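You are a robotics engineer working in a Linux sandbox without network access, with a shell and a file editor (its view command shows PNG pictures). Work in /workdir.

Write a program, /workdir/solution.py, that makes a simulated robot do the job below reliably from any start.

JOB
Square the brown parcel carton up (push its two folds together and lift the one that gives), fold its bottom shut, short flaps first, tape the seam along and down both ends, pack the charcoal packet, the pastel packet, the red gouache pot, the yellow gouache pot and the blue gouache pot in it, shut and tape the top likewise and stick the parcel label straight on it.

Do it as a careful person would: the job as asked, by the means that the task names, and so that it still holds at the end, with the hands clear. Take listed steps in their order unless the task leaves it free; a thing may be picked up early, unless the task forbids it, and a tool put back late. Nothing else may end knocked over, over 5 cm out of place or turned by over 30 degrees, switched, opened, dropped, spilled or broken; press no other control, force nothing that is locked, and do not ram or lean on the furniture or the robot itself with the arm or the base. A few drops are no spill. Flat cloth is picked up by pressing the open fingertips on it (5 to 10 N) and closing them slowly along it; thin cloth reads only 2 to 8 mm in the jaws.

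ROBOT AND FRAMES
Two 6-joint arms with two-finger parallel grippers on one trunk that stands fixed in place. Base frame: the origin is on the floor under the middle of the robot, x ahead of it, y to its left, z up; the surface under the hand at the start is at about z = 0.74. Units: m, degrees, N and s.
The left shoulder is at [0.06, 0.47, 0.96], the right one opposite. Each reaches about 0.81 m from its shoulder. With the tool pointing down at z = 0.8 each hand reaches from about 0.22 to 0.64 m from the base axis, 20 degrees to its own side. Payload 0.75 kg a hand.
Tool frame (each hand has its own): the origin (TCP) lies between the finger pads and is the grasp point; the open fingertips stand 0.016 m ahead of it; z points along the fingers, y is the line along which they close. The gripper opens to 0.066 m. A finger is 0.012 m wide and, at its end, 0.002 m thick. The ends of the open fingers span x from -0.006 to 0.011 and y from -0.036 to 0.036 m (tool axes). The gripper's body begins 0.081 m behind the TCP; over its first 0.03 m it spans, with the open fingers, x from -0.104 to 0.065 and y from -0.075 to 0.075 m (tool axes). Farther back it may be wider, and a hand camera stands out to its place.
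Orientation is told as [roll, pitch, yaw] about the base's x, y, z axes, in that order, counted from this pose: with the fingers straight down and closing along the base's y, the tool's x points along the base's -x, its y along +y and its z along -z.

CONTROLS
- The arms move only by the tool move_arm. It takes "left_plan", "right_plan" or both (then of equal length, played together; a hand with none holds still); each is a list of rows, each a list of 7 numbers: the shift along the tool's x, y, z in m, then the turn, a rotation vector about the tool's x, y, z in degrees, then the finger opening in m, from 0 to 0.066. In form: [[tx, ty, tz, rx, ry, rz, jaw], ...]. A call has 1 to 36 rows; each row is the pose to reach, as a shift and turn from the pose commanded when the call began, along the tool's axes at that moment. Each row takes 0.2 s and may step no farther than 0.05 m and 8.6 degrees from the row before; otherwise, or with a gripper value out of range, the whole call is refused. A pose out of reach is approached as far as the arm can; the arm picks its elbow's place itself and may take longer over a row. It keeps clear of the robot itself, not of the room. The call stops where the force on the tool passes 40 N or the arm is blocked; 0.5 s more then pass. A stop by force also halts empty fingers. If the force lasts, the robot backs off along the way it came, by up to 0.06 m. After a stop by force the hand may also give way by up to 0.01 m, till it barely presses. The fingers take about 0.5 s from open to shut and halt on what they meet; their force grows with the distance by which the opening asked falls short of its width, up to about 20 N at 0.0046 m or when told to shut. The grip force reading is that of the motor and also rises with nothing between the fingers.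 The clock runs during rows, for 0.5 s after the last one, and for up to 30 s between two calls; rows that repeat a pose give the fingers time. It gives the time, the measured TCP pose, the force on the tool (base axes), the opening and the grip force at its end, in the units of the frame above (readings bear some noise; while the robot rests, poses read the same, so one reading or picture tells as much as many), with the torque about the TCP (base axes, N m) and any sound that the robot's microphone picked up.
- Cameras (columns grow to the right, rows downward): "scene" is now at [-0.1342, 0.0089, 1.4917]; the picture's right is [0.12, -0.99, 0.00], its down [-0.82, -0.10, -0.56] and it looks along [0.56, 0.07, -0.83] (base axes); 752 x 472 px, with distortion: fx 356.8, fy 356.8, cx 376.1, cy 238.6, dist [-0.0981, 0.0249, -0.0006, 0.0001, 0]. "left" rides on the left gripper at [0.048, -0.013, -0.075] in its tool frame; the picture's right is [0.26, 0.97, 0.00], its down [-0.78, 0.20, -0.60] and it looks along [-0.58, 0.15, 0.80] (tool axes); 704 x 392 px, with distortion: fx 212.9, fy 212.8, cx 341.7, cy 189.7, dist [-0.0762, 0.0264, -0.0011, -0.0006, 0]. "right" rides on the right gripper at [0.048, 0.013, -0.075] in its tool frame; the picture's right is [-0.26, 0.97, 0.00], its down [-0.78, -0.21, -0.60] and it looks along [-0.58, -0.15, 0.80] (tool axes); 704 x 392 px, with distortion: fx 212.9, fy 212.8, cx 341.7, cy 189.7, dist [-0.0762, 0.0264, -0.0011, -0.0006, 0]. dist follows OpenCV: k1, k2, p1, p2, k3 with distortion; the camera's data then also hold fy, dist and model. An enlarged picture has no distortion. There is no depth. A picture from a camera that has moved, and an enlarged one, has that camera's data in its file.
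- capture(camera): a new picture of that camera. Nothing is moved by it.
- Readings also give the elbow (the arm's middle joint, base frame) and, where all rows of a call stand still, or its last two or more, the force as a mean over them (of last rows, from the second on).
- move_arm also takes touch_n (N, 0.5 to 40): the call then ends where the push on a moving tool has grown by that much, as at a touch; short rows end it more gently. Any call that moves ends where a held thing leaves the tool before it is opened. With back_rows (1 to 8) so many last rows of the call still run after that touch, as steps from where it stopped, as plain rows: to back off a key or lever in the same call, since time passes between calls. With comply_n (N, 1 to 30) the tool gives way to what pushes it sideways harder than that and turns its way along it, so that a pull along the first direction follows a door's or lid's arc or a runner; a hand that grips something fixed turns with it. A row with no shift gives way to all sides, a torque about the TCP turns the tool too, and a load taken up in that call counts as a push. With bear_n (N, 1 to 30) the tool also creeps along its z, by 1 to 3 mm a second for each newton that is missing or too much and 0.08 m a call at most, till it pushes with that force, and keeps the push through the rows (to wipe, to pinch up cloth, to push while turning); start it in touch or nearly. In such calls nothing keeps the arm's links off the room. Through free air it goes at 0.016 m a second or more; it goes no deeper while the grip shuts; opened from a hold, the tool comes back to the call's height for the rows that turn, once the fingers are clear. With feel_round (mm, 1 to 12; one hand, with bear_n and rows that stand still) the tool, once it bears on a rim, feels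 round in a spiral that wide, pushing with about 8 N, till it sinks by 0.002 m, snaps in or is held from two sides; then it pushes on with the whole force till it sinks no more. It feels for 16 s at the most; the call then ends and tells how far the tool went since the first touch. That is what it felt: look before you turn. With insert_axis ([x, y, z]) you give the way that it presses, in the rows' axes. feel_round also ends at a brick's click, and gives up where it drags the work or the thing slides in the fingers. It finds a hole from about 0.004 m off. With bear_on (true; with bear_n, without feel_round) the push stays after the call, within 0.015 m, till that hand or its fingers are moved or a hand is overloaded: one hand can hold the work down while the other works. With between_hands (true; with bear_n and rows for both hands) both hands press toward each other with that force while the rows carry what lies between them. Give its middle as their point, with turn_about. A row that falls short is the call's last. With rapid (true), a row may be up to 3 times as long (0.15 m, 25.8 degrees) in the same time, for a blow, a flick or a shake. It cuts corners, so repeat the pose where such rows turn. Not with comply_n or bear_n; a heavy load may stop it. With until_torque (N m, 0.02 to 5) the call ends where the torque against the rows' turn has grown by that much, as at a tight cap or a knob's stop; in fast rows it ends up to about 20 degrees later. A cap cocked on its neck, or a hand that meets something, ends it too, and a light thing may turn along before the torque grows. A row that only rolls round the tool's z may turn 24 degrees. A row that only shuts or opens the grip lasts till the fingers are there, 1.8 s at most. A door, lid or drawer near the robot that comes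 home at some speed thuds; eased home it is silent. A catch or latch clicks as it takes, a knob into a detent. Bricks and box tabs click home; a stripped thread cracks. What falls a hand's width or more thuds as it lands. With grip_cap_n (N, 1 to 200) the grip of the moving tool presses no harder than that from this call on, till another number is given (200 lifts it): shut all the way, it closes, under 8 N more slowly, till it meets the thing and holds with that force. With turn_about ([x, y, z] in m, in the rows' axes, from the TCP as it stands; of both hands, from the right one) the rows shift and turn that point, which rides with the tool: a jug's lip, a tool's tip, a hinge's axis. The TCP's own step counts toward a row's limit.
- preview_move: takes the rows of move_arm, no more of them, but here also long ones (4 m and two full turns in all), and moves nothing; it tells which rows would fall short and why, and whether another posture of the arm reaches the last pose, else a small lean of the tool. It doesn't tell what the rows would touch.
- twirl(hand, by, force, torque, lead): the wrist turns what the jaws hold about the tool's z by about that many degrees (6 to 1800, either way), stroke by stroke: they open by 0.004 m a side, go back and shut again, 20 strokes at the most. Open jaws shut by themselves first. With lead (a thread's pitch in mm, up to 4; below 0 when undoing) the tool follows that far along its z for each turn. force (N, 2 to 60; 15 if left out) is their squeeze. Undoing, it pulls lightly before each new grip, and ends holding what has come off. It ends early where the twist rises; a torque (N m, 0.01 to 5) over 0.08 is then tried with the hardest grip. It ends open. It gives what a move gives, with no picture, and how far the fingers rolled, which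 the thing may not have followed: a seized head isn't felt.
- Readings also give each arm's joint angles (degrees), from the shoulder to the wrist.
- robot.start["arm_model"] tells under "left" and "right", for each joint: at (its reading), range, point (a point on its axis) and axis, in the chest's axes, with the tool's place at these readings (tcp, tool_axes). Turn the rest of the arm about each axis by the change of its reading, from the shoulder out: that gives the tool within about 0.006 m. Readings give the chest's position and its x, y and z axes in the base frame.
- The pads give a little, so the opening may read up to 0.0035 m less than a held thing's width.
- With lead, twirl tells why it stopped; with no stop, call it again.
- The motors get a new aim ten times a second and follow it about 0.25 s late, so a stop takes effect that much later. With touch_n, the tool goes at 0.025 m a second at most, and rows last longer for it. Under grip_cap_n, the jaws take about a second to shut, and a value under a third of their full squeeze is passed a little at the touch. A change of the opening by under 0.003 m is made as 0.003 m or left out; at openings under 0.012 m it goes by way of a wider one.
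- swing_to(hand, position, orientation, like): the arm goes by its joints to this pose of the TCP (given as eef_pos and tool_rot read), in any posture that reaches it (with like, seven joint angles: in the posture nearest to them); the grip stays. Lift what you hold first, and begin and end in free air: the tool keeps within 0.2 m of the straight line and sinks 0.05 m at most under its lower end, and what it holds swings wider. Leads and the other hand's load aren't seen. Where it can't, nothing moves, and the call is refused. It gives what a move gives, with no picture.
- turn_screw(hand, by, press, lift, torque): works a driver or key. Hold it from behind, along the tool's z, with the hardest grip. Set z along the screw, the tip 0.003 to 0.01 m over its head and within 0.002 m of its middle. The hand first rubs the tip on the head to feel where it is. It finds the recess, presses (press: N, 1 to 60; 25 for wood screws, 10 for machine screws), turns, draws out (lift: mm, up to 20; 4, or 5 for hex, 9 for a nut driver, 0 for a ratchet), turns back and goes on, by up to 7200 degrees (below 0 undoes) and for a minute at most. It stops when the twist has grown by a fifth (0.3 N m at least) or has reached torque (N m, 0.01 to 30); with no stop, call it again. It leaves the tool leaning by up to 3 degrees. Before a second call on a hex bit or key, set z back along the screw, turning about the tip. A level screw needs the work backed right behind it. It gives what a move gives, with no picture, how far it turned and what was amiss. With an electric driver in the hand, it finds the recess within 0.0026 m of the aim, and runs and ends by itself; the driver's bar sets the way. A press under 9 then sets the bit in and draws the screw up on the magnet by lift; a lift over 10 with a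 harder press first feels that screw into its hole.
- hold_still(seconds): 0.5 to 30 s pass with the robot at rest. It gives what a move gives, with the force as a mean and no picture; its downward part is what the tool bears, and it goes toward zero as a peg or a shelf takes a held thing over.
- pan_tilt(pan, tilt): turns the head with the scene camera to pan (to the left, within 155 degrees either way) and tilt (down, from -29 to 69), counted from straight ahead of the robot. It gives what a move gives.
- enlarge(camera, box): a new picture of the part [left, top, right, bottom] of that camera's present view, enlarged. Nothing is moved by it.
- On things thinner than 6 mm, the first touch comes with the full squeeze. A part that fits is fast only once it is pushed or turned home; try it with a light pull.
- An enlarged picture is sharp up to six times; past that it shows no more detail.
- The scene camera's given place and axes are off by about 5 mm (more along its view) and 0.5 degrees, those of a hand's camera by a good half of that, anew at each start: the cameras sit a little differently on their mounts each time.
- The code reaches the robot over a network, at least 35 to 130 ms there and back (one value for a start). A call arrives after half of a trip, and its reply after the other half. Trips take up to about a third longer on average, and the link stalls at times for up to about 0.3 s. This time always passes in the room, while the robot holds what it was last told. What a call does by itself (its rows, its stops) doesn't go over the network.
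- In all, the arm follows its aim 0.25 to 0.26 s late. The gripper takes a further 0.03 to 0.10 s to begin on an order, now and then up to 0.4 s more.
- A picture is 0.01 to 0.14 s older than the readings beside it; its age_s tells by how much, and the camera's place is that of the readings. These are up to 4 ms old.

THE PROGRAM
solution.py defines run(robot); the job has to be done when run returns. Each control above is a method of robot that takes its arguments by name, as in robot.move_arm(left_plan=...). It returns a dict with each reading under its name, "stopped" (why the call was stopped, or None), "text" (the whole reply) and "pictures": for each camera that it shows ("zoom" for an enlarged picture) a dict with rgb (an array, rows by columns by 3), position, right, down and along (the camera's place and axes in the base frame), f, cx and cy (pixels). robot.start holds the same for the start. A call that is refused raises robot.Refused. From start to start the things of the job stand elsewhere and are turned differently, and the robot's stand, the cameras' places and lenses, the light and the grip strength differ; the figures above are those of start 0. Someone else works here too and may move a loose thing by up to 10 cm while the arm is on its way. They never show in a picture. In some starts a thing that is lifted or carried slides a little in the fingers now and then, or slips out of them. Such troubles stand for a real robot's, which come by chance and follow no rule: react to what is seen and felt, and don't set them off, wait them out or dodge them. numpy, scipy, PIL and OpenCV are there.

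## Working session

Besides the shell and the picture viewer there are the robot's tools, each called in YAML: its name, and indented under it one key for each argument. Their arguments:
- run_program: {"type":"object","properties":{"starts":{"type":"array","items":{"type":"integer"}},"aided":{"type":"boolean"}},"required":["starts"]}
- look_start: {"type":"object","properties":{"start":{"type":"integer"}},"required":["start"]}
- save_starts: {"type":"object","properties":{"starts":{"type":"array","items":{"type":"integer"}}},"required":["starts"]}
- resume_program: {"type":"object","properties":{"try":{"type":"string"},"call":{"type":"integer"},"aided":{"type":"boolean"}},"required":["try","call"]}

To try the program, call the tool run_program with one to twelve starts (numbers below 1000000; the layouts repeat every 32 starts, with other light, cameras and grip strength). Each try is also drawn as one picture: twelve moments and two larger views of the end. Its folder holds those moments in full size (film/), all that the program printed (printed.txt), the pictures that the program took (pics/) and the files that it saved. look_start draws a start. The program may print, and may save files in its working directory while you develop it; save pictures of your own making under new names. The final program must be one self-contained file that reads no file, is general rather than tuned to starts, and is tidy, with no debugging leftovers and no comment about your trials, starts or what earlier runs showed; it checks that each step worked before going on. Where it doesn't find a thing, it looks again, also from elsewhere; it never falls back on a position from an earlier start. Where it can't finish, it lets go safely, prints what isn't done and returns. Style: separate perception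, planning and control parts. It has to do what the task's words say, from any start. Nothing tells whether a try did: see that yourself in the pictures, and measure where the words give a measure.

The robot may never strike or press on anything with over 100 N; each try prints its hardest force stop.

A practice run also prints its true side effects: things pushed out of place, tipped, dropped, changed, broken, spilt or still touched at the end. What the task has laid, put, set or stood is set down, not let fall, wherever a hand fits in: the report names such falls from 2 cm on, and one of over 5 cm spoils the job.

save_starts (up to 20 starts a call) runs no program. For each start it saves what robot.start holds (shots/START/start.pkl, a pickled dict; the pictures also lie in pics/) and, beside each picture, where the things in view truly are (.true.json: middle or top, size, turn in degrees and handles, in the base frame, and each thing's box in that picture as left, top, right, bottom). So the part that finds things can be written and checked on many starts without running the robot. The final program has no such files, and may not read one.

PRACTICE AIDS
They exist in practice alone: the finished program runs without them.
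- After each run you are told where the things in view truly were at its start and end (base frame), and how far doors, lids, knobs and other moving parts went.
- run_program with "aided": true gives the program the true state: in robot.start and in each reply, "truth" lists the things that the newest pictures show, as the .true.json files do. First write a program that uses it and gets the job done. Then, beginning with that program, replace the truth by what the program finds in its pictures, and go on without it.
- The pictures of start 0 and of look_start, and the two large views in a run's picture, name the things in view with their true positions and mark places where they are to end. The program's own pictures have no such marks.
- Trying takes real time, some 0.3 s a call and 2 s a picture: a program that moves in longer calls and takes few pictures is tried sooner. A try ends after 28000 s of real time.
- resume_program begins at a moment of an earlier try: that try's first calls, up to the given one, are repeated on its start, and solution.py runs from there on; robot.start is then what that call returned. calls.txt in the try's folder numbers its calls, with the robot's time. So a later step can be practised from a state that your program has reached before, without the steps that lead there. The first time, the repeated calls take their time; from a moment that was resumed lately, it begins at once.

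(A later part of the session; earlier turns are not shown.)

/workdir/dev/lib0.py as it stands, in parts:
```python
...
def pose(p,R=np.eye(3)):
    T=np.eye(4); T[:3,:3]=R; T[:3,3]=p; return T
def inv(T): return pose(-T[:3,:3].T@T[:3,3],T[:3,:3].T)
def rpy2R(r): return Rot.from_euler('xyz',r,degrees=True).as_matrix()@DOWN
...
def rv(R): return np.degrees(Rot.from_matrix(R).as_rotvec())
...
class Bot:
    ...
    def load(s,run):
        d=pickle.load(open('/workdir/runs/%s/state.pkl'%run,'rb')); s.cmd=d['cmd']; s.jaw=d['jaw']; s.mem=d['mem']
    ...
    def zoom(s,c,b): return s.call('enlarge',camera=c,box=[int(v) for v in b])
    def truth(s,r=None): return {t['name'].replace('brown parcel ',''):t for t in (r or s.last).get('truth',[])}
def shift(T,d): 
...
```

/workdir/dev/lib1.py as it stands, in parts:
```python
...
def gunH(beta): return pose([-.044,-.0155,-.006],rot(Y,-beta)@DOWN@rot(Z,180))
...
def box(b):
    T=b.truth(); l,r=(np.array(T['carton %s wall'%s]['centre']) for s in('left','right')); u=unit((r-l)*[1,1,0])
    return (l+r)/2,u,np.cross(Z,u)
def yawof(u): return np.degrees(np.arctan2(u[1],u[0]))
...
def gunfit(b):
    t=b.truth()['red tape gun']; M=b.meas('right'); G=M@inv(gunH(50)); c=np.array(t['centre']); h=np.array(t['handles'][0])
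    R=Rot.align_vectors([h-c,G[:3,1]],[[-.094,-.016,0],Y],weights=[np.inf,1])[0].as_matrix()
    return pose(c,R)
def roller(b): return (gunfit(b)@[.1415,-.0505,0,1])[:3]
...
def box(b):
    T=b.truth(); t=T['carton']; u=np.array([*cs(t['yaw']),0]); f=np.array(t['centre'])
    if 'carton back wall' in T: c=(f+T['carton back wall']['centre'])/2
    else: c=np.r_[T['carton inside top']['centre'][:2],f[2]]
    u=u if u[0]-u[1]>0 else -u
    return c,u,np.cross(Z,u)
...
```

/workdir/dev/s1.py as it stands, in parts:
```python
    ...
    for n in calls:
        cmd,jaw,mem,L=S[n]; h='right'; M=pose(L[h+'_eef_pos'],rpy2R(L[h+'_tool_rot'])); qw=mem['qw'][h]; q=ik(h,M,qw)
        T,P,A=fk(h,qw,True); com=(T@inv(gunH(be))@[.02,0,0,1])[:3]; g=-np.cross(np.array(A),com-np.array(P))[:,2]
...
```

View /workdir/dev/a.png

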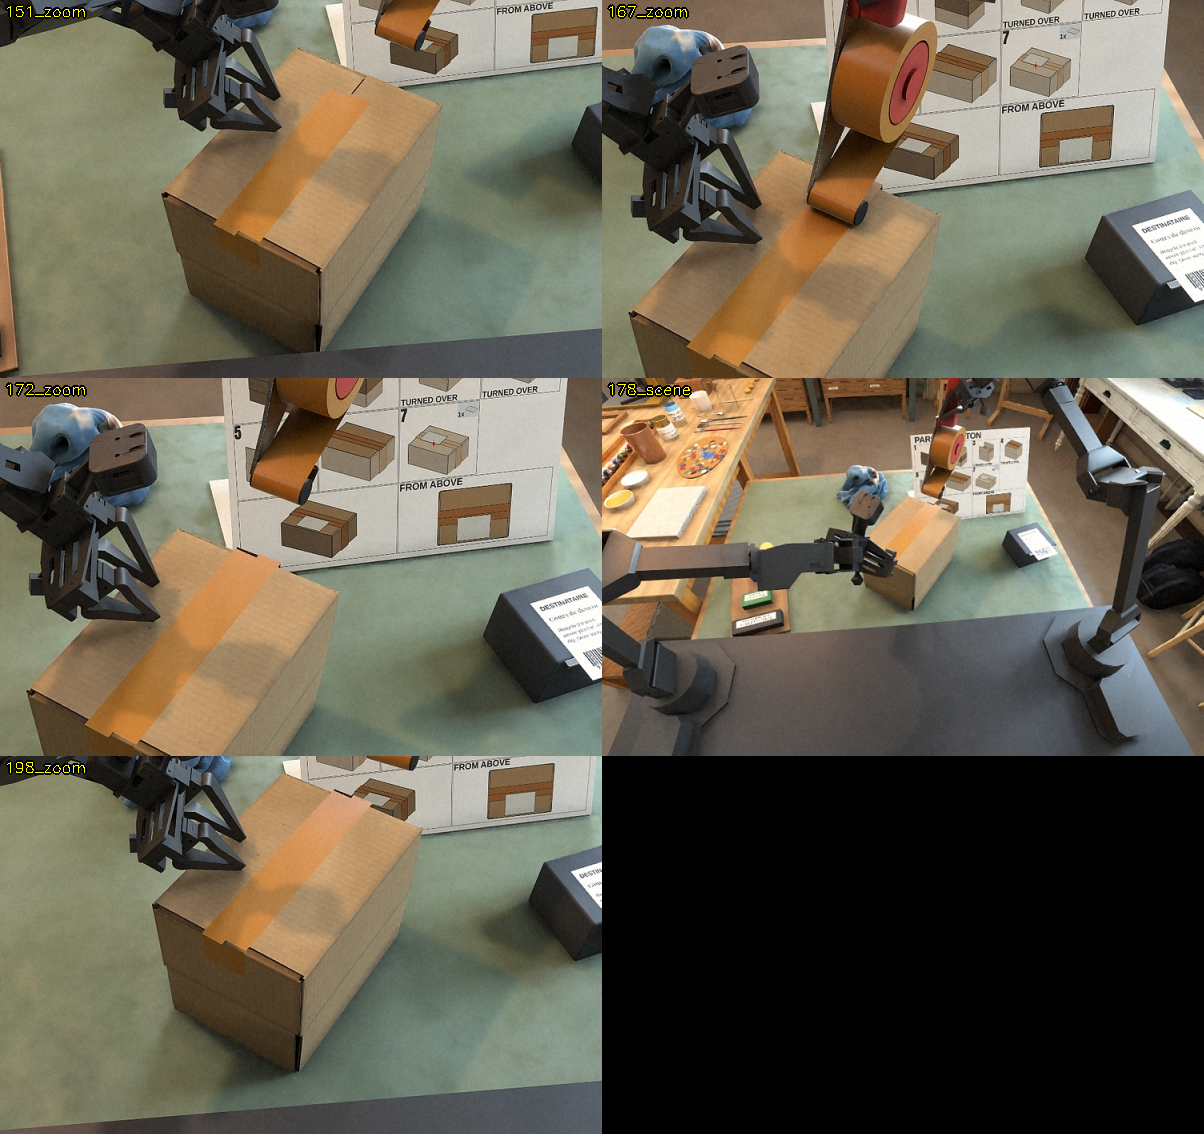

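```bash
cd /workdir && python3 - <<'E'
import sys,glob; sys.path.insert(0,'/workdir/dev')
from lib1 import *
L=pickle.load(open('runs/041_start3/log.pkl','rb'))
class B:
    def truth(s): return {t['name'].replace('brown parcel ',''):t for t in s.last.get('truth',[])}
    def meas(s,h): return pose(s.last[h+'_eef_pos'],rpy2R(s.last[h+'_tool_rot']))
b=B()
for i,x in enumerate(L):
    b.last=x[2]
    if 'right_eef_pos' not in b.last or i<16 or 31<i<38: continue
    G=inv(gunfit(b))@b.meas('right'); c,u,a=box(b)
    print(113+i,(G[:3,3]*1e3).round(),rv(gunH(50)[:3,:3].T@G[:3,:3]).round(),(c*1e3).round(),round(yawof(u)),b.last['right_grip_width'])
E
```

```text
129 [-51. -19. -12.] [ 0. -3. -0.] [356. -42. 876.] -37 0.0217
130 [-51. -19. -12.] [ 0. -3. -0.] [356. -42. 876.] -37 0.0217
132 [-51. -19. -11.] [ 0. -3. -0.] [356. -40. 876.] -37 0.0217
133 [-51. -19. -12.] [ 0. -2. -0.] [356. -40. 876.] -37 0.0217
134 [-51. -19. -12.] [ 0. -2. -0.] [405. -74. 876.] -39 0.0217
135 [-51. -19. -12.] [ 1. -3. -1.] [405. -74. 876.] -39 0.0217
137 [-51. -19. -12.] [ 1. -3. -1.] [405. -74. 876.] -39 0.0217
138 [-63. -20. -11.] [-0. -3.  0.] [405. -74. 876.] -39 0.0217
139 [-64. -19. -11.] [-0. -3.  0.] [406. -74. 876.] -39 0.0217
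140 [-64. -19. -11.] [-1. -3.  0.] [406. -74. 876.] -39 0.0217
141 [-64. -19. -11.] [-0. -3.  0.] [406. -74. 876.] -39 0.0217
142 [-64. -18. -11.] [-1. -2.  1.] [406. -74. 876.] -39 0.0217
143 [-64. -18. -10.] [-1. -3.  1.] [406. -74. 876.] -39 0.0217
144 [-65. -16. -11.] [-4. -3.  4.] [406. -74. 876.] -39 0.0227
151 [-65. -21. -10.] [-11.  -7.  10.] [406. -74. 876.] -39 0.028
152 [-66. -22. -10.] [-12.  -7.  11.] [405. -75. 876.] -39 0.0294
153 [-60. -20. -15.] [ 2. -5. -2.] [405. -75. 876.] -39 0.0217
```

```bash
cd /workdir
python3 - <<'E'
import json,glob,numpy as np,cv2
T0=json.load(open(glob.glob('shots/0/pics/*scene*.true.json')[0])); 
print(type(T0)); L=T0 if isinstance(T0,list) else T0['things']
for t in L: print(t)
E
cat runs/017_start3/solution.py runs/021_start3/solution.py runs/023_start3/solution.py
```

```text
<class 'dict'>
{'name': 'brown parcel carton', 'centre': [0.34, 0.088, 0.742], 'size': [0.24, 0.101, 0.004], 'yaw': -90.0, 'tilt': 0, 'foot_top_z': [0.74, 0.743]}
{'name': 'charcoal packet', 'centre': [0.259, 0.335, 0.76], 'size': [0.14, 0.045, 0.024], 'yaw': 120.0, 'tilt': 0, 'foot_top_z': [0.748, 0.772], 'box': [227, 239, 291, 275]}
{'name': 'brown parcel carton inside', 'top': [0.295, 0.088, 0.828], 'size': [0.228, 0.158], 'yaw': -90.0}
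{'name': 'pastel packet', 'centre': [0.333, 0.378, 0.759], 'size': [0.085, 0.045, 0.022], 'yaw': 120.0, 'tilt': 0, 'foot_top_z': [0.748, 0.77], 'box': [233, 217, 271, 247]}
{'name': 'red gouache pot', 'centre': [0.453, 0.499, 0.774], 'size': [0.042, 0.042, 0.052], 'yaw': 120.0, 'tilt': 0, 'foot_top_z': [0.748, 0.8], 'box': [212, 177, 233, 199]}
{'name': 'yellow gouache pot', 'centre': [0.498, 0.422, 0.774], 'size': [0.042, 0.042, 0.052], 'yaw': 120.0, 'tilt': 0, 'foot_top_z': [0.748, 0.8], 'box': [245, 167, 265, 189]}
{'name': 'blue gouache pot', 'centre': [0.41, 0.423, 0.774], 'size': [0.042, 0.042, 0.052], 'yaw': 120.0, 'tilt': 0, 'foot_top_z': [0.748, 0.8], 'box': [233, 190, 254, 214]}
{'name': 'parcel label', 'centre': [0.384, -0.462, 0.815], 'size': [0.076, 0.114, 0.0], 'yaw': -90.0, 'tilt': 0, 'foot_top_z': [0.814, 0.816], 'box': [584, 238, 620, 260]}
{'name': 'brown parcel carton back wall', 'centre': [0.34, -0.082, 0.752], 'moves': 'turns', 'axis': [-1.0, 0.0, 0.0], 'pivot': [0.34, -0.202, 0.75], 'now': 178.0, 'shut_open': [90.0, 0.0], 'box': [384, 228, 486, 275]}
{'name': 'brown parcel carton back top flap', 'centre': [0.434, -0.082, 0.752], 'handles': [[0.469, -0.082, 0.752]], 'moves': 'turns', 'axis': [0.0, 1.0, 0.0], 'pivot': [0.391, -0.082, 0.752], 'now': 0.0, 'shut_open': [90.0, 0.0], 'box': [390, 202, 483, 238]}
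{'name': 'brown parcel carton left wall', 'centre': [0.34, 0.123, 0.749], 'moves': 'turns', 'axis': [-1.0, 0.0, 0.0], 'pivot': [0.34, 0.038, 0.75], 'now': 2.0, 'shut_open': [90.0, 0.0], 'box': [315, 223, 389, 262]}
{'name': 'brown parcel carton back bottom flap', 'centre': [0.246, -0.082, 0.752], 'handles': [[0.211, -0.121, 0.752]], 'moves': 'turns', 'axis': [0.0, -1.0, 0.0], 'pivot': [0.289, -0.082, 0.752], 'now': 0.0, 'shut_open': [90.0, 0.0], 'box': [382, 263, 485, 302]}
{'name': 'brown parcel carton front top flap', 'centre': [0.434, 0.088, 0.742], 'handles': [[0.469, 0.088, 0.742]], 'moves': 'turns', 'axis': [0.0, -1.0, 0.0], 'pivot': [0.391, 0.088, 0.742], 'now': 0.0, 'shut_open': [90.0, 0.0], 'box': [388, 205, 393, 230]}
{'name': 'brown parcel carton left top flap', 'centre': [0.43, 0.123, 0.749], 'handles': [[0.465, 0.123, 0.749]], 'moves': 'turns', 'axis': [0.0, 1.0, -0.03], 'pivot': [0.387, 0.123, 0.749], 'now': 0.0, 'shut_open': [90.0, 0.0], 'box': [325, 199, 391, 230]}
{'name': 'brown parcel carton front bottom flap', 'centre': [0.246, 0.088, 0.742], 'handles': [[0.211, 0.127, 0.742]], 'moves': 'turns', 'axis': [0.0, 1.0, 0.0], 'pivot': [0.289, 0.088, 0.742], 'now': 0.0, 'shut_open': [90.0, 0.0], 'box': [380, 264, 385, 291]}
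{'name': 'brown parcel carton left bottom flap', 'centre': [0.25, 0.123, 0.749], 'handles': [[0.215, 0.096, 0.75]], 'moves': 'turns', 'axis': [0.0, -1.0, 0.03], 'pivot': [0.293, 0.123, 0.749], 'now': 0.0, 'shut_open': [90.0, 0.0], 'box': [310, 255, 383, 290]}
import sys; sys.path.insert(0,'/workdir/dev')
from lib1 import *
K=['wall','carton']
def main(b):
    t=b.truth()['carton']; C=np.array(t['centre']); C[2]=.74; u=np.array([*cs(t['yaw']),0]); A=C-.12*u; M=C+.12*u
    off=dict(left=0,right=0)
    def sl(th): return .15*(1-cs(th)[0])*u
    def right(th,pre=0.):
        c,s=cs(th); e=np.interp(th,[10,60],[75,45]); R=vee(-u,e); w=c*u+s*Z; H=M+sl(th)+off['right']*u+.004*Z
        return pt(H+.17*w-.001*Z-pre*unit(.24*u+.17*w),R,[.0025,-.033,.016])
    def left(th,pre=0.):
        e=np.interp(th,[40,88],[80,43]); R=aim(u,e); h=.003+.015*cs(e)[0]
        return pt(A+sl(th)+h*Z+u*(off['left']+pre+np.interp(th,[30,55,90],[0,.001,-.004])),R,[-.006,0,.016])
    b.swing('left',shift(left(2,-.015),.05*Z)); b.swing('right',shift(right(2,-.012),.05*Z),like=np.array([41,34,103,39,33,4]))
    b.go(left=left(2,-.015),right=right(2,-.012),step=.015,hold=1)
    b.go(left=left(2,.014),right=right(2,.012),step=.01,hold=1); b.show('pre'); tr(b,keys=K)
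    assert (b.meas('right')-b.want['right'])[1,3]<-.005
    off.update(left=(b.meas('left')-left(2))[:3,3]@u,right=(b.meas('right')-right(2))[:3,3]@u); print(off)
    pre=lambda a:np.interp(a,[35,90],[.011,.007])
    for ths in ([2,5,8,12],[16,20,25,30],[35,40,45,50],[55,60,65,70],[75,80,85,90]):
        b.go(left=[left(a,pre(a)) for a in ths],right=[right(a,pre(a)) for a in ths]); b.show('th%d'%ths[-1]); tr(b,keys=K)
    b.zoom('scene',[250,120,510,320])
    ths=range(85,44,-5); pre=lambda a:np.interp(a,[50,90],[0,.007])
    b.go(left=[left(a,pre(a)) for a in ths],right=[right(a,pre(a)) for a in ths]); tr(b,keys=K)
    b.go(left=shift(b.want['left'],-.02*u+.02*Z),right=shift(b.want['right'],.03*u+.02*Z)); tr(b,keys=K)
    b.zoom('scene',[250,120,510,320])
def run(robot): run_safe(robot,main)
import sys; sys.path.insert(0,'/workdir/dev')
from lib1 import *
K=['wall','carton']
def main(b):
    t=dict(yaw=-85); C=np.array([.348,.133,0]); C[2]=.74; u=np.array([*cs(t['yaw']),0]); A=C-.12*u; M=C+.12*u
    off=dict(left=0,right=0)
    def sl(th): return .15*(1-cs(th)[0])*u
    def right(th,pre=0.):
        c,s=cs(th); e=np.interp(th,[10,60],[75,45]); R=vee(-u,e); w=c*u+s*Z; H=M+sl(th)+off['right']*u+.004*Z
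        return pt(H+.17*w-.001*Z-pre*unit(.24*u+.17*w),R,[.0025,-.033,.016])
    def left(th,pre=0.):
        e=np.interp(th,[40,88],[80,43]); R=aim(u,e); h=.003+.015*cs(e)[0]
        return pt(A+sl(th)+h*Z+u*(off['left']+pre+np.interp(th,[30,55,90],[0,.001,-.004])),R,[-.006,0,.016])
    lr=np.array([.0025,-.033,.016,1]); ll=np.array([-.006,0,.016,1])
    H=M+sl(90)+.004*Z
    def both(th,pre):
        c,s=cs(th-90); Bp=H+.17*Z; Ap=H+.24*(-c*u+s*Z)+.013*Z-.004*u; d=unit(Bp-Ap)
        return pt(Ap+pre*d,aim(u,np.interp(th,[90,120],[43,25])),ll[:3]),pt(Bp-pre*d,vee(-u,np.interp(th,[90,140],[45,25])),lr[:3])
    def go(ths,pre=.005):
        W=[both(a,pre) for a in ths]; b.go(left=[w[0] for w in W],right=[w[1] for w in W],step=.015); tr(b,keys=K)
    b.call('hold_still',seconds=30); tr(b,keys=K)
    go(range(130,109,-5),.003); go(range(105,84,-5),.001)
    b.go(left=shift(b.want['left'],-.04*u+.04*Z),right=shift(b.want['right'],.05*u+.01*Z),step=.01); b.zoom('scene',[230,100,510,320]); tr(b,keys=K)
    T=b.truth(); t=T['carton']; u=np.array([*cs(t['yaw']),0]); th=T['carton left wall']['now']
    c=np.array(t['centre'])+.002*Z+.085*(cs(th)[0]*u+cs(th)[1]*Z)
    F=pose(c,np.column_stack([u,Z,np.cross(u,Z)]))   # z of frame -> bottom flaps
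    def hands(F,tilt,pre): return wallhand(F,-1,tilt,pre),wallhand(F,1,tilt,pre)
    def mv(W,**k): b.go(left=[w[0] for w in W],right=[w[1] for w in W],**k)
    l,r=hands(F,30,-.03); b.go(left=l,jaw=dict(left=.056,right=.056)); b.swing('right',shift(r,.07*Z)); b.go(right=r); b.show('ready')
    mv([hands(F,30,.008)],step=.012); b.show('squeeze'); tr(b,keys=K)
    def G(s):
        R=rot(Z,(-65-t['yaw'])*s)@rot(u,ROLL*90*s)@F[:3,:3]; return pose(np.array([.37,.04,.92]),R)
    ROLL=1 if (rot(u,90)@F[:3,2])[2]>0 else -1
    mv([hands(shift(F,.05*Z),25,.008),hands(G(0),15,.008)],step=.02); b.show('lift'); tr(b,keys=K)
    mv([hands(G(s),15-30*s,.008) for s in np.linspace(0,1,10)[1:]],step=.02); b.show('rolled'); tr(b,keys=K)
    b.zoom('scene',[230,60,510,320])
    E=G(1); E[2,3]=.74+.135-.002
    mv([hands(E,-15,.008)],step=.012); b.show('down'); tr(b,keys=K)
    mv([hands(E,-15,-.03)],step=.012); b.zoom('scene',[230,60,510,320]); tr(b)
def run(robot): run_safe(robot,main,(20,13))
import sys; sys.path.insert(0,'/workdir/dev')
from lib1 import *
def main(b):
    c,u,a=box(b); y0=yawof(u); e0,dw,bend=15,.03,10; g=np.array([.35,0,.876]); m=np.array([.45,0.02,.93])
    b.go(left=shift(b.want['left'],[-.1,.05,.03]),right=shift(b.want['right'],[-.1,-.05,.03]))
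    W0=[grab(c+.04*Z,*frame(y0,0),e0,dw,0,.09),grab(c,*frame(y0,0),e0,dw,0,.06),grab(c,*frame(y0,0),e0,dw)]
    W1=[grab(c+.05*Z,*frame(y0,0),e0,dw),grab(m,*frame(-90,0),e0,dw,bend),grab((m+g)/2+.025*Z,*frame(-90,45),e0,dw,bend),grab(g+.03*Z,*frame(-90,90),e0,dw,bend)]
    W2=[grab(g,*frame(-90,90),e0,dw,bend)]
    start2(b,W0+W1+W2); mv(b,W0[1:],jaw=dict(left=.05,right=.05)); b.show('at')
    b.go(jaw=dict(left=0,right=0),hold=6,grip_cap_n=8); b.show('pinch')
    mv(b,W1,step=.02,turn=4,hold=2); b.show('up'); tr(b,keys=K); b.zoom('scene',[230,60,510,320])
    mv(b,W2,step=.012); b.show('down'); tr(b,keys=K)
    b.go(jaw=dict(left=.05,right=.05),hold=3); mv(b,[grab(g,*frame(-90,90),e0,dw,bend,.05)]); b.zoom('scene',[230,60,510,320]); tr(b)
    c,u,a=box(b); y0=yawof(u); g=np.array([.35,-.03,.877]); print(c,y0)
    W0=[grab(c,*frame(y0,90),-15,0,0,.06),grab(c,*frame(y0,90),-15,0)]
    W1=[grab(c+.02*Z,*frame(y0,90),-15,0),grab(g+.02*Z,*frame(-45,90),-15,0),grab(g-.001*Z,*frame(-45,90),-15,0)]
    mv(b,W0); b.go(jaw=dict(left=0,right=0),hold=6); mv(b,W1,step=.015,turn=4); b.show('turned')
    b.go(jaw=dict(left=.05,right=.05),hold=3); mv(b,[grab(g,*frame(-45,90),-15,0,0,.06)]); b.zoom('scene',[230,60,510,320]); tr(b)
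def run(robot): run_safe(robot,main,(22,31))
```

```bash
cd /workdir && cat > dev/lay.py <<'E'
import json,glob,numpy as np,cv2,pickle
ims=[]
for n in range(16):
    T={}
    for f in glob.glob(f'shots/{n}/pics/*.true.json'):
        for t in json.load(open(f))['things']: T[t['name']]=t
    im=np.full((200,330,3),255,np.uint8); px=lambda P:np.round(np.c_[165-P[:,1]*250,230-P[:,0]*250]).astype(np.int32)
    def rect(c,yaw,x0,x1,y0,y1,col):
        u=np.array([np.cos(np.radians(yaw)),np.sin(np.radians(yaw))]); a=np.array([-u[1],u[0]])
        cv2.polylines(im,[px(np.array([c[:2]+x*u+y*a for x,y in((x0,y0),(x1,y0),(x1,y1),(x0,y1))]))],True,col,1)
    for k,t in T.items():
        if 'size' not in t or 'centre' not in t: continue
        c=np.array(t['centre']); s=np.array(t['size'])/2
        if k=='brown parcel carton': rect(c,t['yaw'],-.124,.294,-.135,.135,(0,90,160)); rect(c,t['yaw'],-.124,.294,-.05,.05,(0,90,160))
        elif 'gun' in k:
            rect(c,t['yaw'],-.153,-.033,-.027,-.004,(0,0,255)); rect(c,t['yaw'],.12,.153,-.063,-.02,(0,0,255)); y=np.radians(t['yaw']); cv2.circle(im,tuple(px(np.array([c[:2]+[.036*np.cos(y)-.0085*np.sin(y),.036*np.sin(y)+.0085*np.cos(y)]]))[0].tolist()),13,(0,0,255))
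        else: rect(c,t['yaw'],-s[0],s[0],-s[1],s[1],(0,0,0) if 'label' in k or 'leaf' in k else (0,140,0))
    for x in(.163,.5): cv2.line(im,(0,int(230-x*250)),(330,int(230-x*250)),(200,200,200))
    cv2.putText(im,str(n),(2,14),0,.5,(255,0,0)); ims.append(im)
    print(n,[ (k[:9],t['centre'][:2],t['yaw']) for k,t in T.items() if 'centre' in t and not any(w in k for w in('carton ','pot','packet','parcel','gun','feeder')) or 'leaflet' in k])
cv2.imwrite('dev/a.png',np.vstack([np.hstack(ims[i:i+4]) for i in range(0,16,4)]))
E
python3 dev/lay.py; python3 - <<'E'
import json,glob
for f in glob.glob('/workdir/shots/[03]/pics/*scene.true.json'):
    for t in json.load(open(f))['things']:
        if 'leaflet' in t['name'] or 'board' in t['name'] or 'feeder' in t['name']: print(t)
E
```

```text
0 []
1 []
2 []
3 [('carton le', [0.718, -0.321], -86.0), ('small can', [0.63, 0.72], -3.0)]
4 []
5 []
6 []
7 []
8 []
9 []
10 []
11 []
12 []
13 []
14 []
15 []
{'name': 'label feeder', 'centre': [0.449, -0.473, 0.777], 'size': [0.12, 0.118, 0.075], 'yaw': -74.0, 'tilt': 0, 'foot_top_z': [0.74, 0.815], 'box': [499, 180, 568, 238]}
{'name': 'parcel goods board', 'centre': [0.371, 0.4, 0.744], 'size': [0.17, 0.33, 0.008], 'yaw': 102.0, 'tilt': 0, 'foot_top_z': [0.74, 0.748], 'box': [159, 210, 237, 326]}
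{'name': 'carton leaflet', 'centre': [0.718, -0.321, 0.873], 'size': [0.42, 0.193, 0.265], 'yaw': -86.0, 'tilt': 0, 'foot_top_z': [0.74, 1.005], 'box': [381, 58, 538, 185]}
```

View /workdir/dev/a.png

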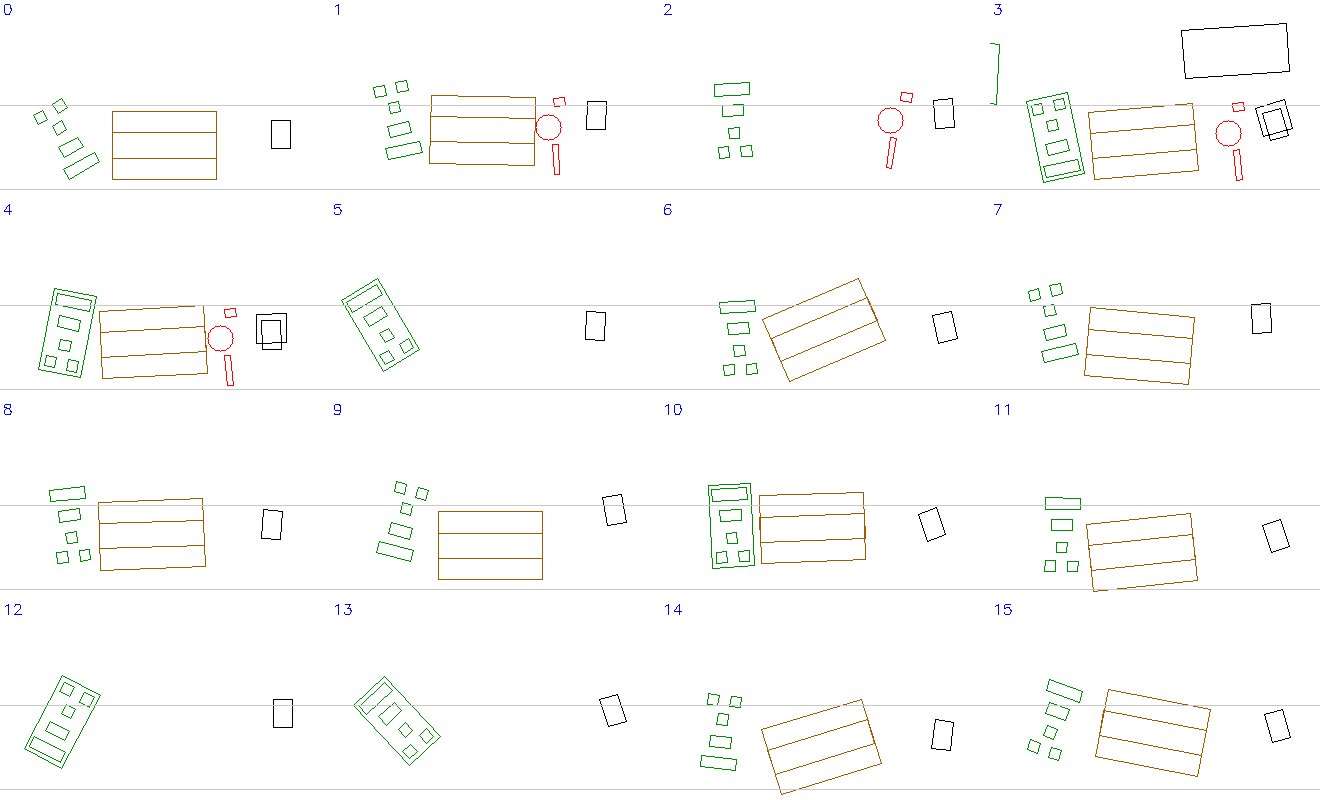

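```bash
cd /workdir && sed -n '13,$p' runs/020_start3/solution.py; cut -c1-150 runs/017_start3/out.txt | head -20; echo; sed -n '3,$p' runs/026_start3/solution.py; sed -n '3,$p' runs/027_start3/solution.py; sed -n '3,$p' runs/024_start3/solution.py
```

```text
        return pt(A+sl(th)+h*Z+u*(off['left']+pre+np.interp(th,[30,55,90],[0,.001,-.004])),R,[-.006,0,.016])
    lr=np.array([.0025,-.033,.016,1]); ll=np.array([-.006,0,.016,1]); P0=(b.meas('right')@lr)[:3]; L0=(b.meas('left')@ll)[:3]; print(P0,L0)
    H=M+sl(90)+.004*Z; print(H)
    def both(th,pre):
        c,s=cs(th-90); Bp=H+.17*Z; Ap=H+.24*(-c*u+s*Z)+.013*Z-.004*u; d=unit(Bp-Ap)
        return pt(Ap+pre*d,aim(u,np.interp(th,[90,120],[43,25])),ll[:3]),pt(Bp-pre*d,vee(-u,np.interp(th,[90,140],[45,25])),lr[:3])
    def go(ths,pre=.005):
        W=[both(a,pre) for a in ths]; b.go(left=[w[0] for w in W],right=[w[1] for w in W],step=.015); b.show('th%d'%ths[-1]); tr(b,keys=K)
    go([95,100,105]); go([110,115,120]); go([125,130,135]); go([140,145])
    b.call('hold_still',seconds=5); tr(b,keys=K); b.zoom('scene',[230,100,510,320])
    go(range(140,109,-5),.003); go(range(105,89,-5),.001)
    b.go(left=shift(b.want['left'],-.04*u+.02*Z),right=shift(b.want['right'],.05*u+.02*Z),step=.01); tr(b,keys=K)
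    b.call('hold_still',seconds=3); tr(b,keys=K); b.zoom('scene',[230,100,510,320])
def run(robot): run_safe(robot,main,(17,10))
[4] pre l p=[0.338 0.258 0.759] e=[-1 10 -1] r=[1 1 1] F=[-10  20  10] w=65.8 g=0 q=[ 33  23 125  16  28 -66] 
[4] pre r p=[ 0.375 -0.125  0.772] e=[ 2 -9  0] r=[-1  0  0] F=[-12 -20   8] w=66.1 g=1 q=[43 34 99 18 39 24] 
   T: bw=178 carton [0.348, 0.132, 0.742] y-85 t0 lw=2 rw=2
{'left': np.float64(0.0035548467325266188), 'right': np.float64(-0.002717555190106579)}
[5] th12 l p=[0.339 0.255 0.759] e=[ 0 11 -1] r=[1 1 1] F=[-9 20 11] w=65.8 g=0 q=[ 34  24 124  16  28 -64] 
[5] th12 r p=[ 0.376 -0.126  0.796] e=[  4 -12  -6] r=[-2  0  0] F=[10 -1 -5] w=66.1 g=0 q=[42 32 99 18 42 25] 
   T: bw=170 carton [0.349, 0.129, 0.742] y-84 t0 lw=9 rw=9
STOP stopped in row 4 (left hand): the force on the tool passed its limit at 40 N (the readings are from after the stop); the commanded pose is now th
[6] th30 l p=[0.341 0.246 0.759] e=[0 0 0] r=[0 0 0] F=[ 5 -6  0] w=65.8 g=0 q=[ 35  24 123  14  29 -62] S
[6] th30 r p=[ 0.379 -0.13   0.842] e=[0 0 0] r=[0 0 0] F=[ -8 -10   2] w=66.1 g=0 q=[ 39  24 103  29  43  14] S
   T: bw=159 carton [0.351, 0.12, 0.745] y-84 t2 lw=20 rw=20
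[7] th50 l p=[0.348 0.204 0.764] e=[5 9 3] r=[0 0 2] F=[3 8 3] w=66.1 g=0 q=[ 36  26 121  32  25 -75] 
[7] th50 r p=[ 0.38  -0.119  0.919] e=[ 8  2 16] r=[ 1 -2  0] F=[ 7 -2  7] w=66.1 g=0 q=[ 34  16 106  50  45  -3] 
   T: bw=120 carton [0.358, 0.075, 0.745] y-84 t1 lw=59 rw=59
[8] th70 l p=[0.351 0.16  0.766] e=[6 3 5] r=[0 0 1] F=[2 0 2] w=66.1 g=0 q=[  36   29  122   78   25 -120] 
[8] th70 r p=[ 0.376 -0.118  0.944] e=[ 3  3 10] r=[ 1 -1  0] F=[-1 -3 -3] w=65.8 g=0 q=[ 33  14 107  56  49  -8] 
   T: bw=99 carton [0.358, 0.024, 0.747] y-83 t2 lw=80 rw=80
[9] th90 l p=[0.358 0.12  0.765] e=[8 8 5] r=[0 0 2] F=[-6 16  5] w=66.1 g=0 q=[  36   35  120  107   34 -146] 
[9] th90 r p=[ 0.376 -0.116  0.948] e=[4 0 5] r=[ 0 -1  0] F=[ 0 -9 -4] w=66.1 g=0 q=[ 33  14 106  54  49  -5] 
   T: bw=84 carton [0.362, -0.019, 0.748] y-84 t3 lw=95 rw=95

def main(b):
    c,u,a=box(b); KF=['bottom flap']
    def short(phi,r=.05): return [onflap(c+.047*Z+s*.122*u,-s*u,phi,r,aim(-s*u,np.interp(phi,[60,150],[65,88]),True),.04) for s in(-1,1)]
    up=lambda W,h:[shift(T,h*Z) for T in W]
    W=[up(short(50),.08),short(50)]+[short(p) for p in range(60,171,10)]
    mv(b,[up([b.want['left'],b.want['right']],.04)])
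    start2(b,W); mv(b,W[1:2],jaw=dict(left=.04,right=.04))
    for ps in(range(60,131,10),[140,150],[160,170]):
        r=mv(b,[short(p) for p in ps]); b.show('s%d'%ps[-1]); tr(b,keys=KF)
        if r['stopped'] or (b.meas('left')-b.want['left'])[2,3]>.012: break
    b.zoom('scene',[230,60,510,320])
    b.call('hold_still',seconds=10)
    mv(b,[short(p) for p in range(ps[-1],59,-15)]+[up(short(60),.05)]); tr(b,keys=KF)
    b.zoom('scene',[230,60,510,320])
def run(robot): run_safe(robot,main,(24,59))
def main(b):
    c,u,a=box(b); H=c+.051*Z; b.mem['box']=(c,u,a); KF=['bottom flap','carton']
    RL=aim(unit(u-.25*a),52)
    def long(phi,r=.055,deep=0): return [onflap(H+.087*a-.02*u,-a,phi,r,RL,0,deep),onflap(H-.087*a+.02*u,a,phi,r,aim(a,55),.04,deep)]
    up=lambda W,h:[shift(T,h*Z) for T in W]
    W=[up(long(-25),.07),long(-25)]+[long(p) for p in range(-10,91,10)]
    mv(b,[up([b.want['left'],b.want['right']],.05)],jaw=dict(left=0,right=.04))
    start2(b,W); mv(b,W[1:2]); tr(b,keys=KF)
    for ps in(range(-10,51,10),range(60,91,10)):
        assert not mv(b,[long(p) for p in ps])['stopped']; b.show('s%d'%ps[-1]); tr(b,keys=KF)
    mv(b,[long(90,deep=.006)]); b.show('deep'); tr(b,keys=KF)
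    b.zoom('scene',[230,60,510,320])
    R=aim(u,52); P=H+.002*Z
    b.go(left=[touch(P-.06*u+.03*a-.002*Z,Z,R,0),touch(P-.06*u-.002*Z,Z,R,0)],step=.012); tr(b,keys=KF)
    b.go(jaw=dict(left=.06),hold=3); b.go(left=touch(P-.06*u-.008*Z,Z,R,0)); b.show('astride'); tr(b,keys=KF)
    b.go(right=shift(b.want['right'],.06*Z)); tr(b,keys=KF)
    G=pose([.353,-.305,.769],rot(Z,6)); b.mem['gun']=G; T=G@gunH(25)
    start(b,'right',[shift(T,.17*Z),T]); b.go(right=shift(T,.05*Z),jaw=dict(right=.05)); b.go(right=T,step=.015); b.zoom('scene',[230,60,510,320])
    b.go(jaw=dict(right=0),hold=5,grip_cap_n=200); b.show('grip',['right'])
    b.go(right=[shift(T,.03*Z),shift(G@gunH(40),.08*Z),shift(G@gunH(40),.2*Z)],step=.02); b.zoom('scene',[300,60,600,320]); gt(b); tr(b,keys=KF)
def run(robot): run_safe(robot,main,(26,70))
def main(b):
    c,u,a=box(b)
    def short(phi,r=.05): return [onflap(c+.047*Z+s*.122*u,-s*u,phi,r,aim(-s*u,np.interp(phi,[60,130],[60,72])),.04) for s in(-1,1)]
    up=lambda W,h:[shift(T,h*Z) for T in W]
    W=[up(short(-20),.08),short(-20)]+[short(p) for p in range(-10,131,10)]
    start2(b,W); mv(b,W[1:2],jaw=dict(left=.04,right=.04))
    for ps in(range(-10,51,10),range(60,91,10),range(100,131,10)):
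        mv(b,[short(p) for p in ps]); b.show('s%d'%ps[-1]); tr(b,keys=KF)
    b.zoom('scene',[230,60,510,320])
    b.call('hold_still',seconds=5)
    mv(b,[short(p) for p in range(120,59,-15)]+[up(short(60),.05)]); tr(b,keys=KF)
    b.zoom('scene',[230,60,510,320]); b.call('hold_still',seconds=10); tr(b,keys=KF)
def run(robot): run_safe(robot,main,(23,48))
```

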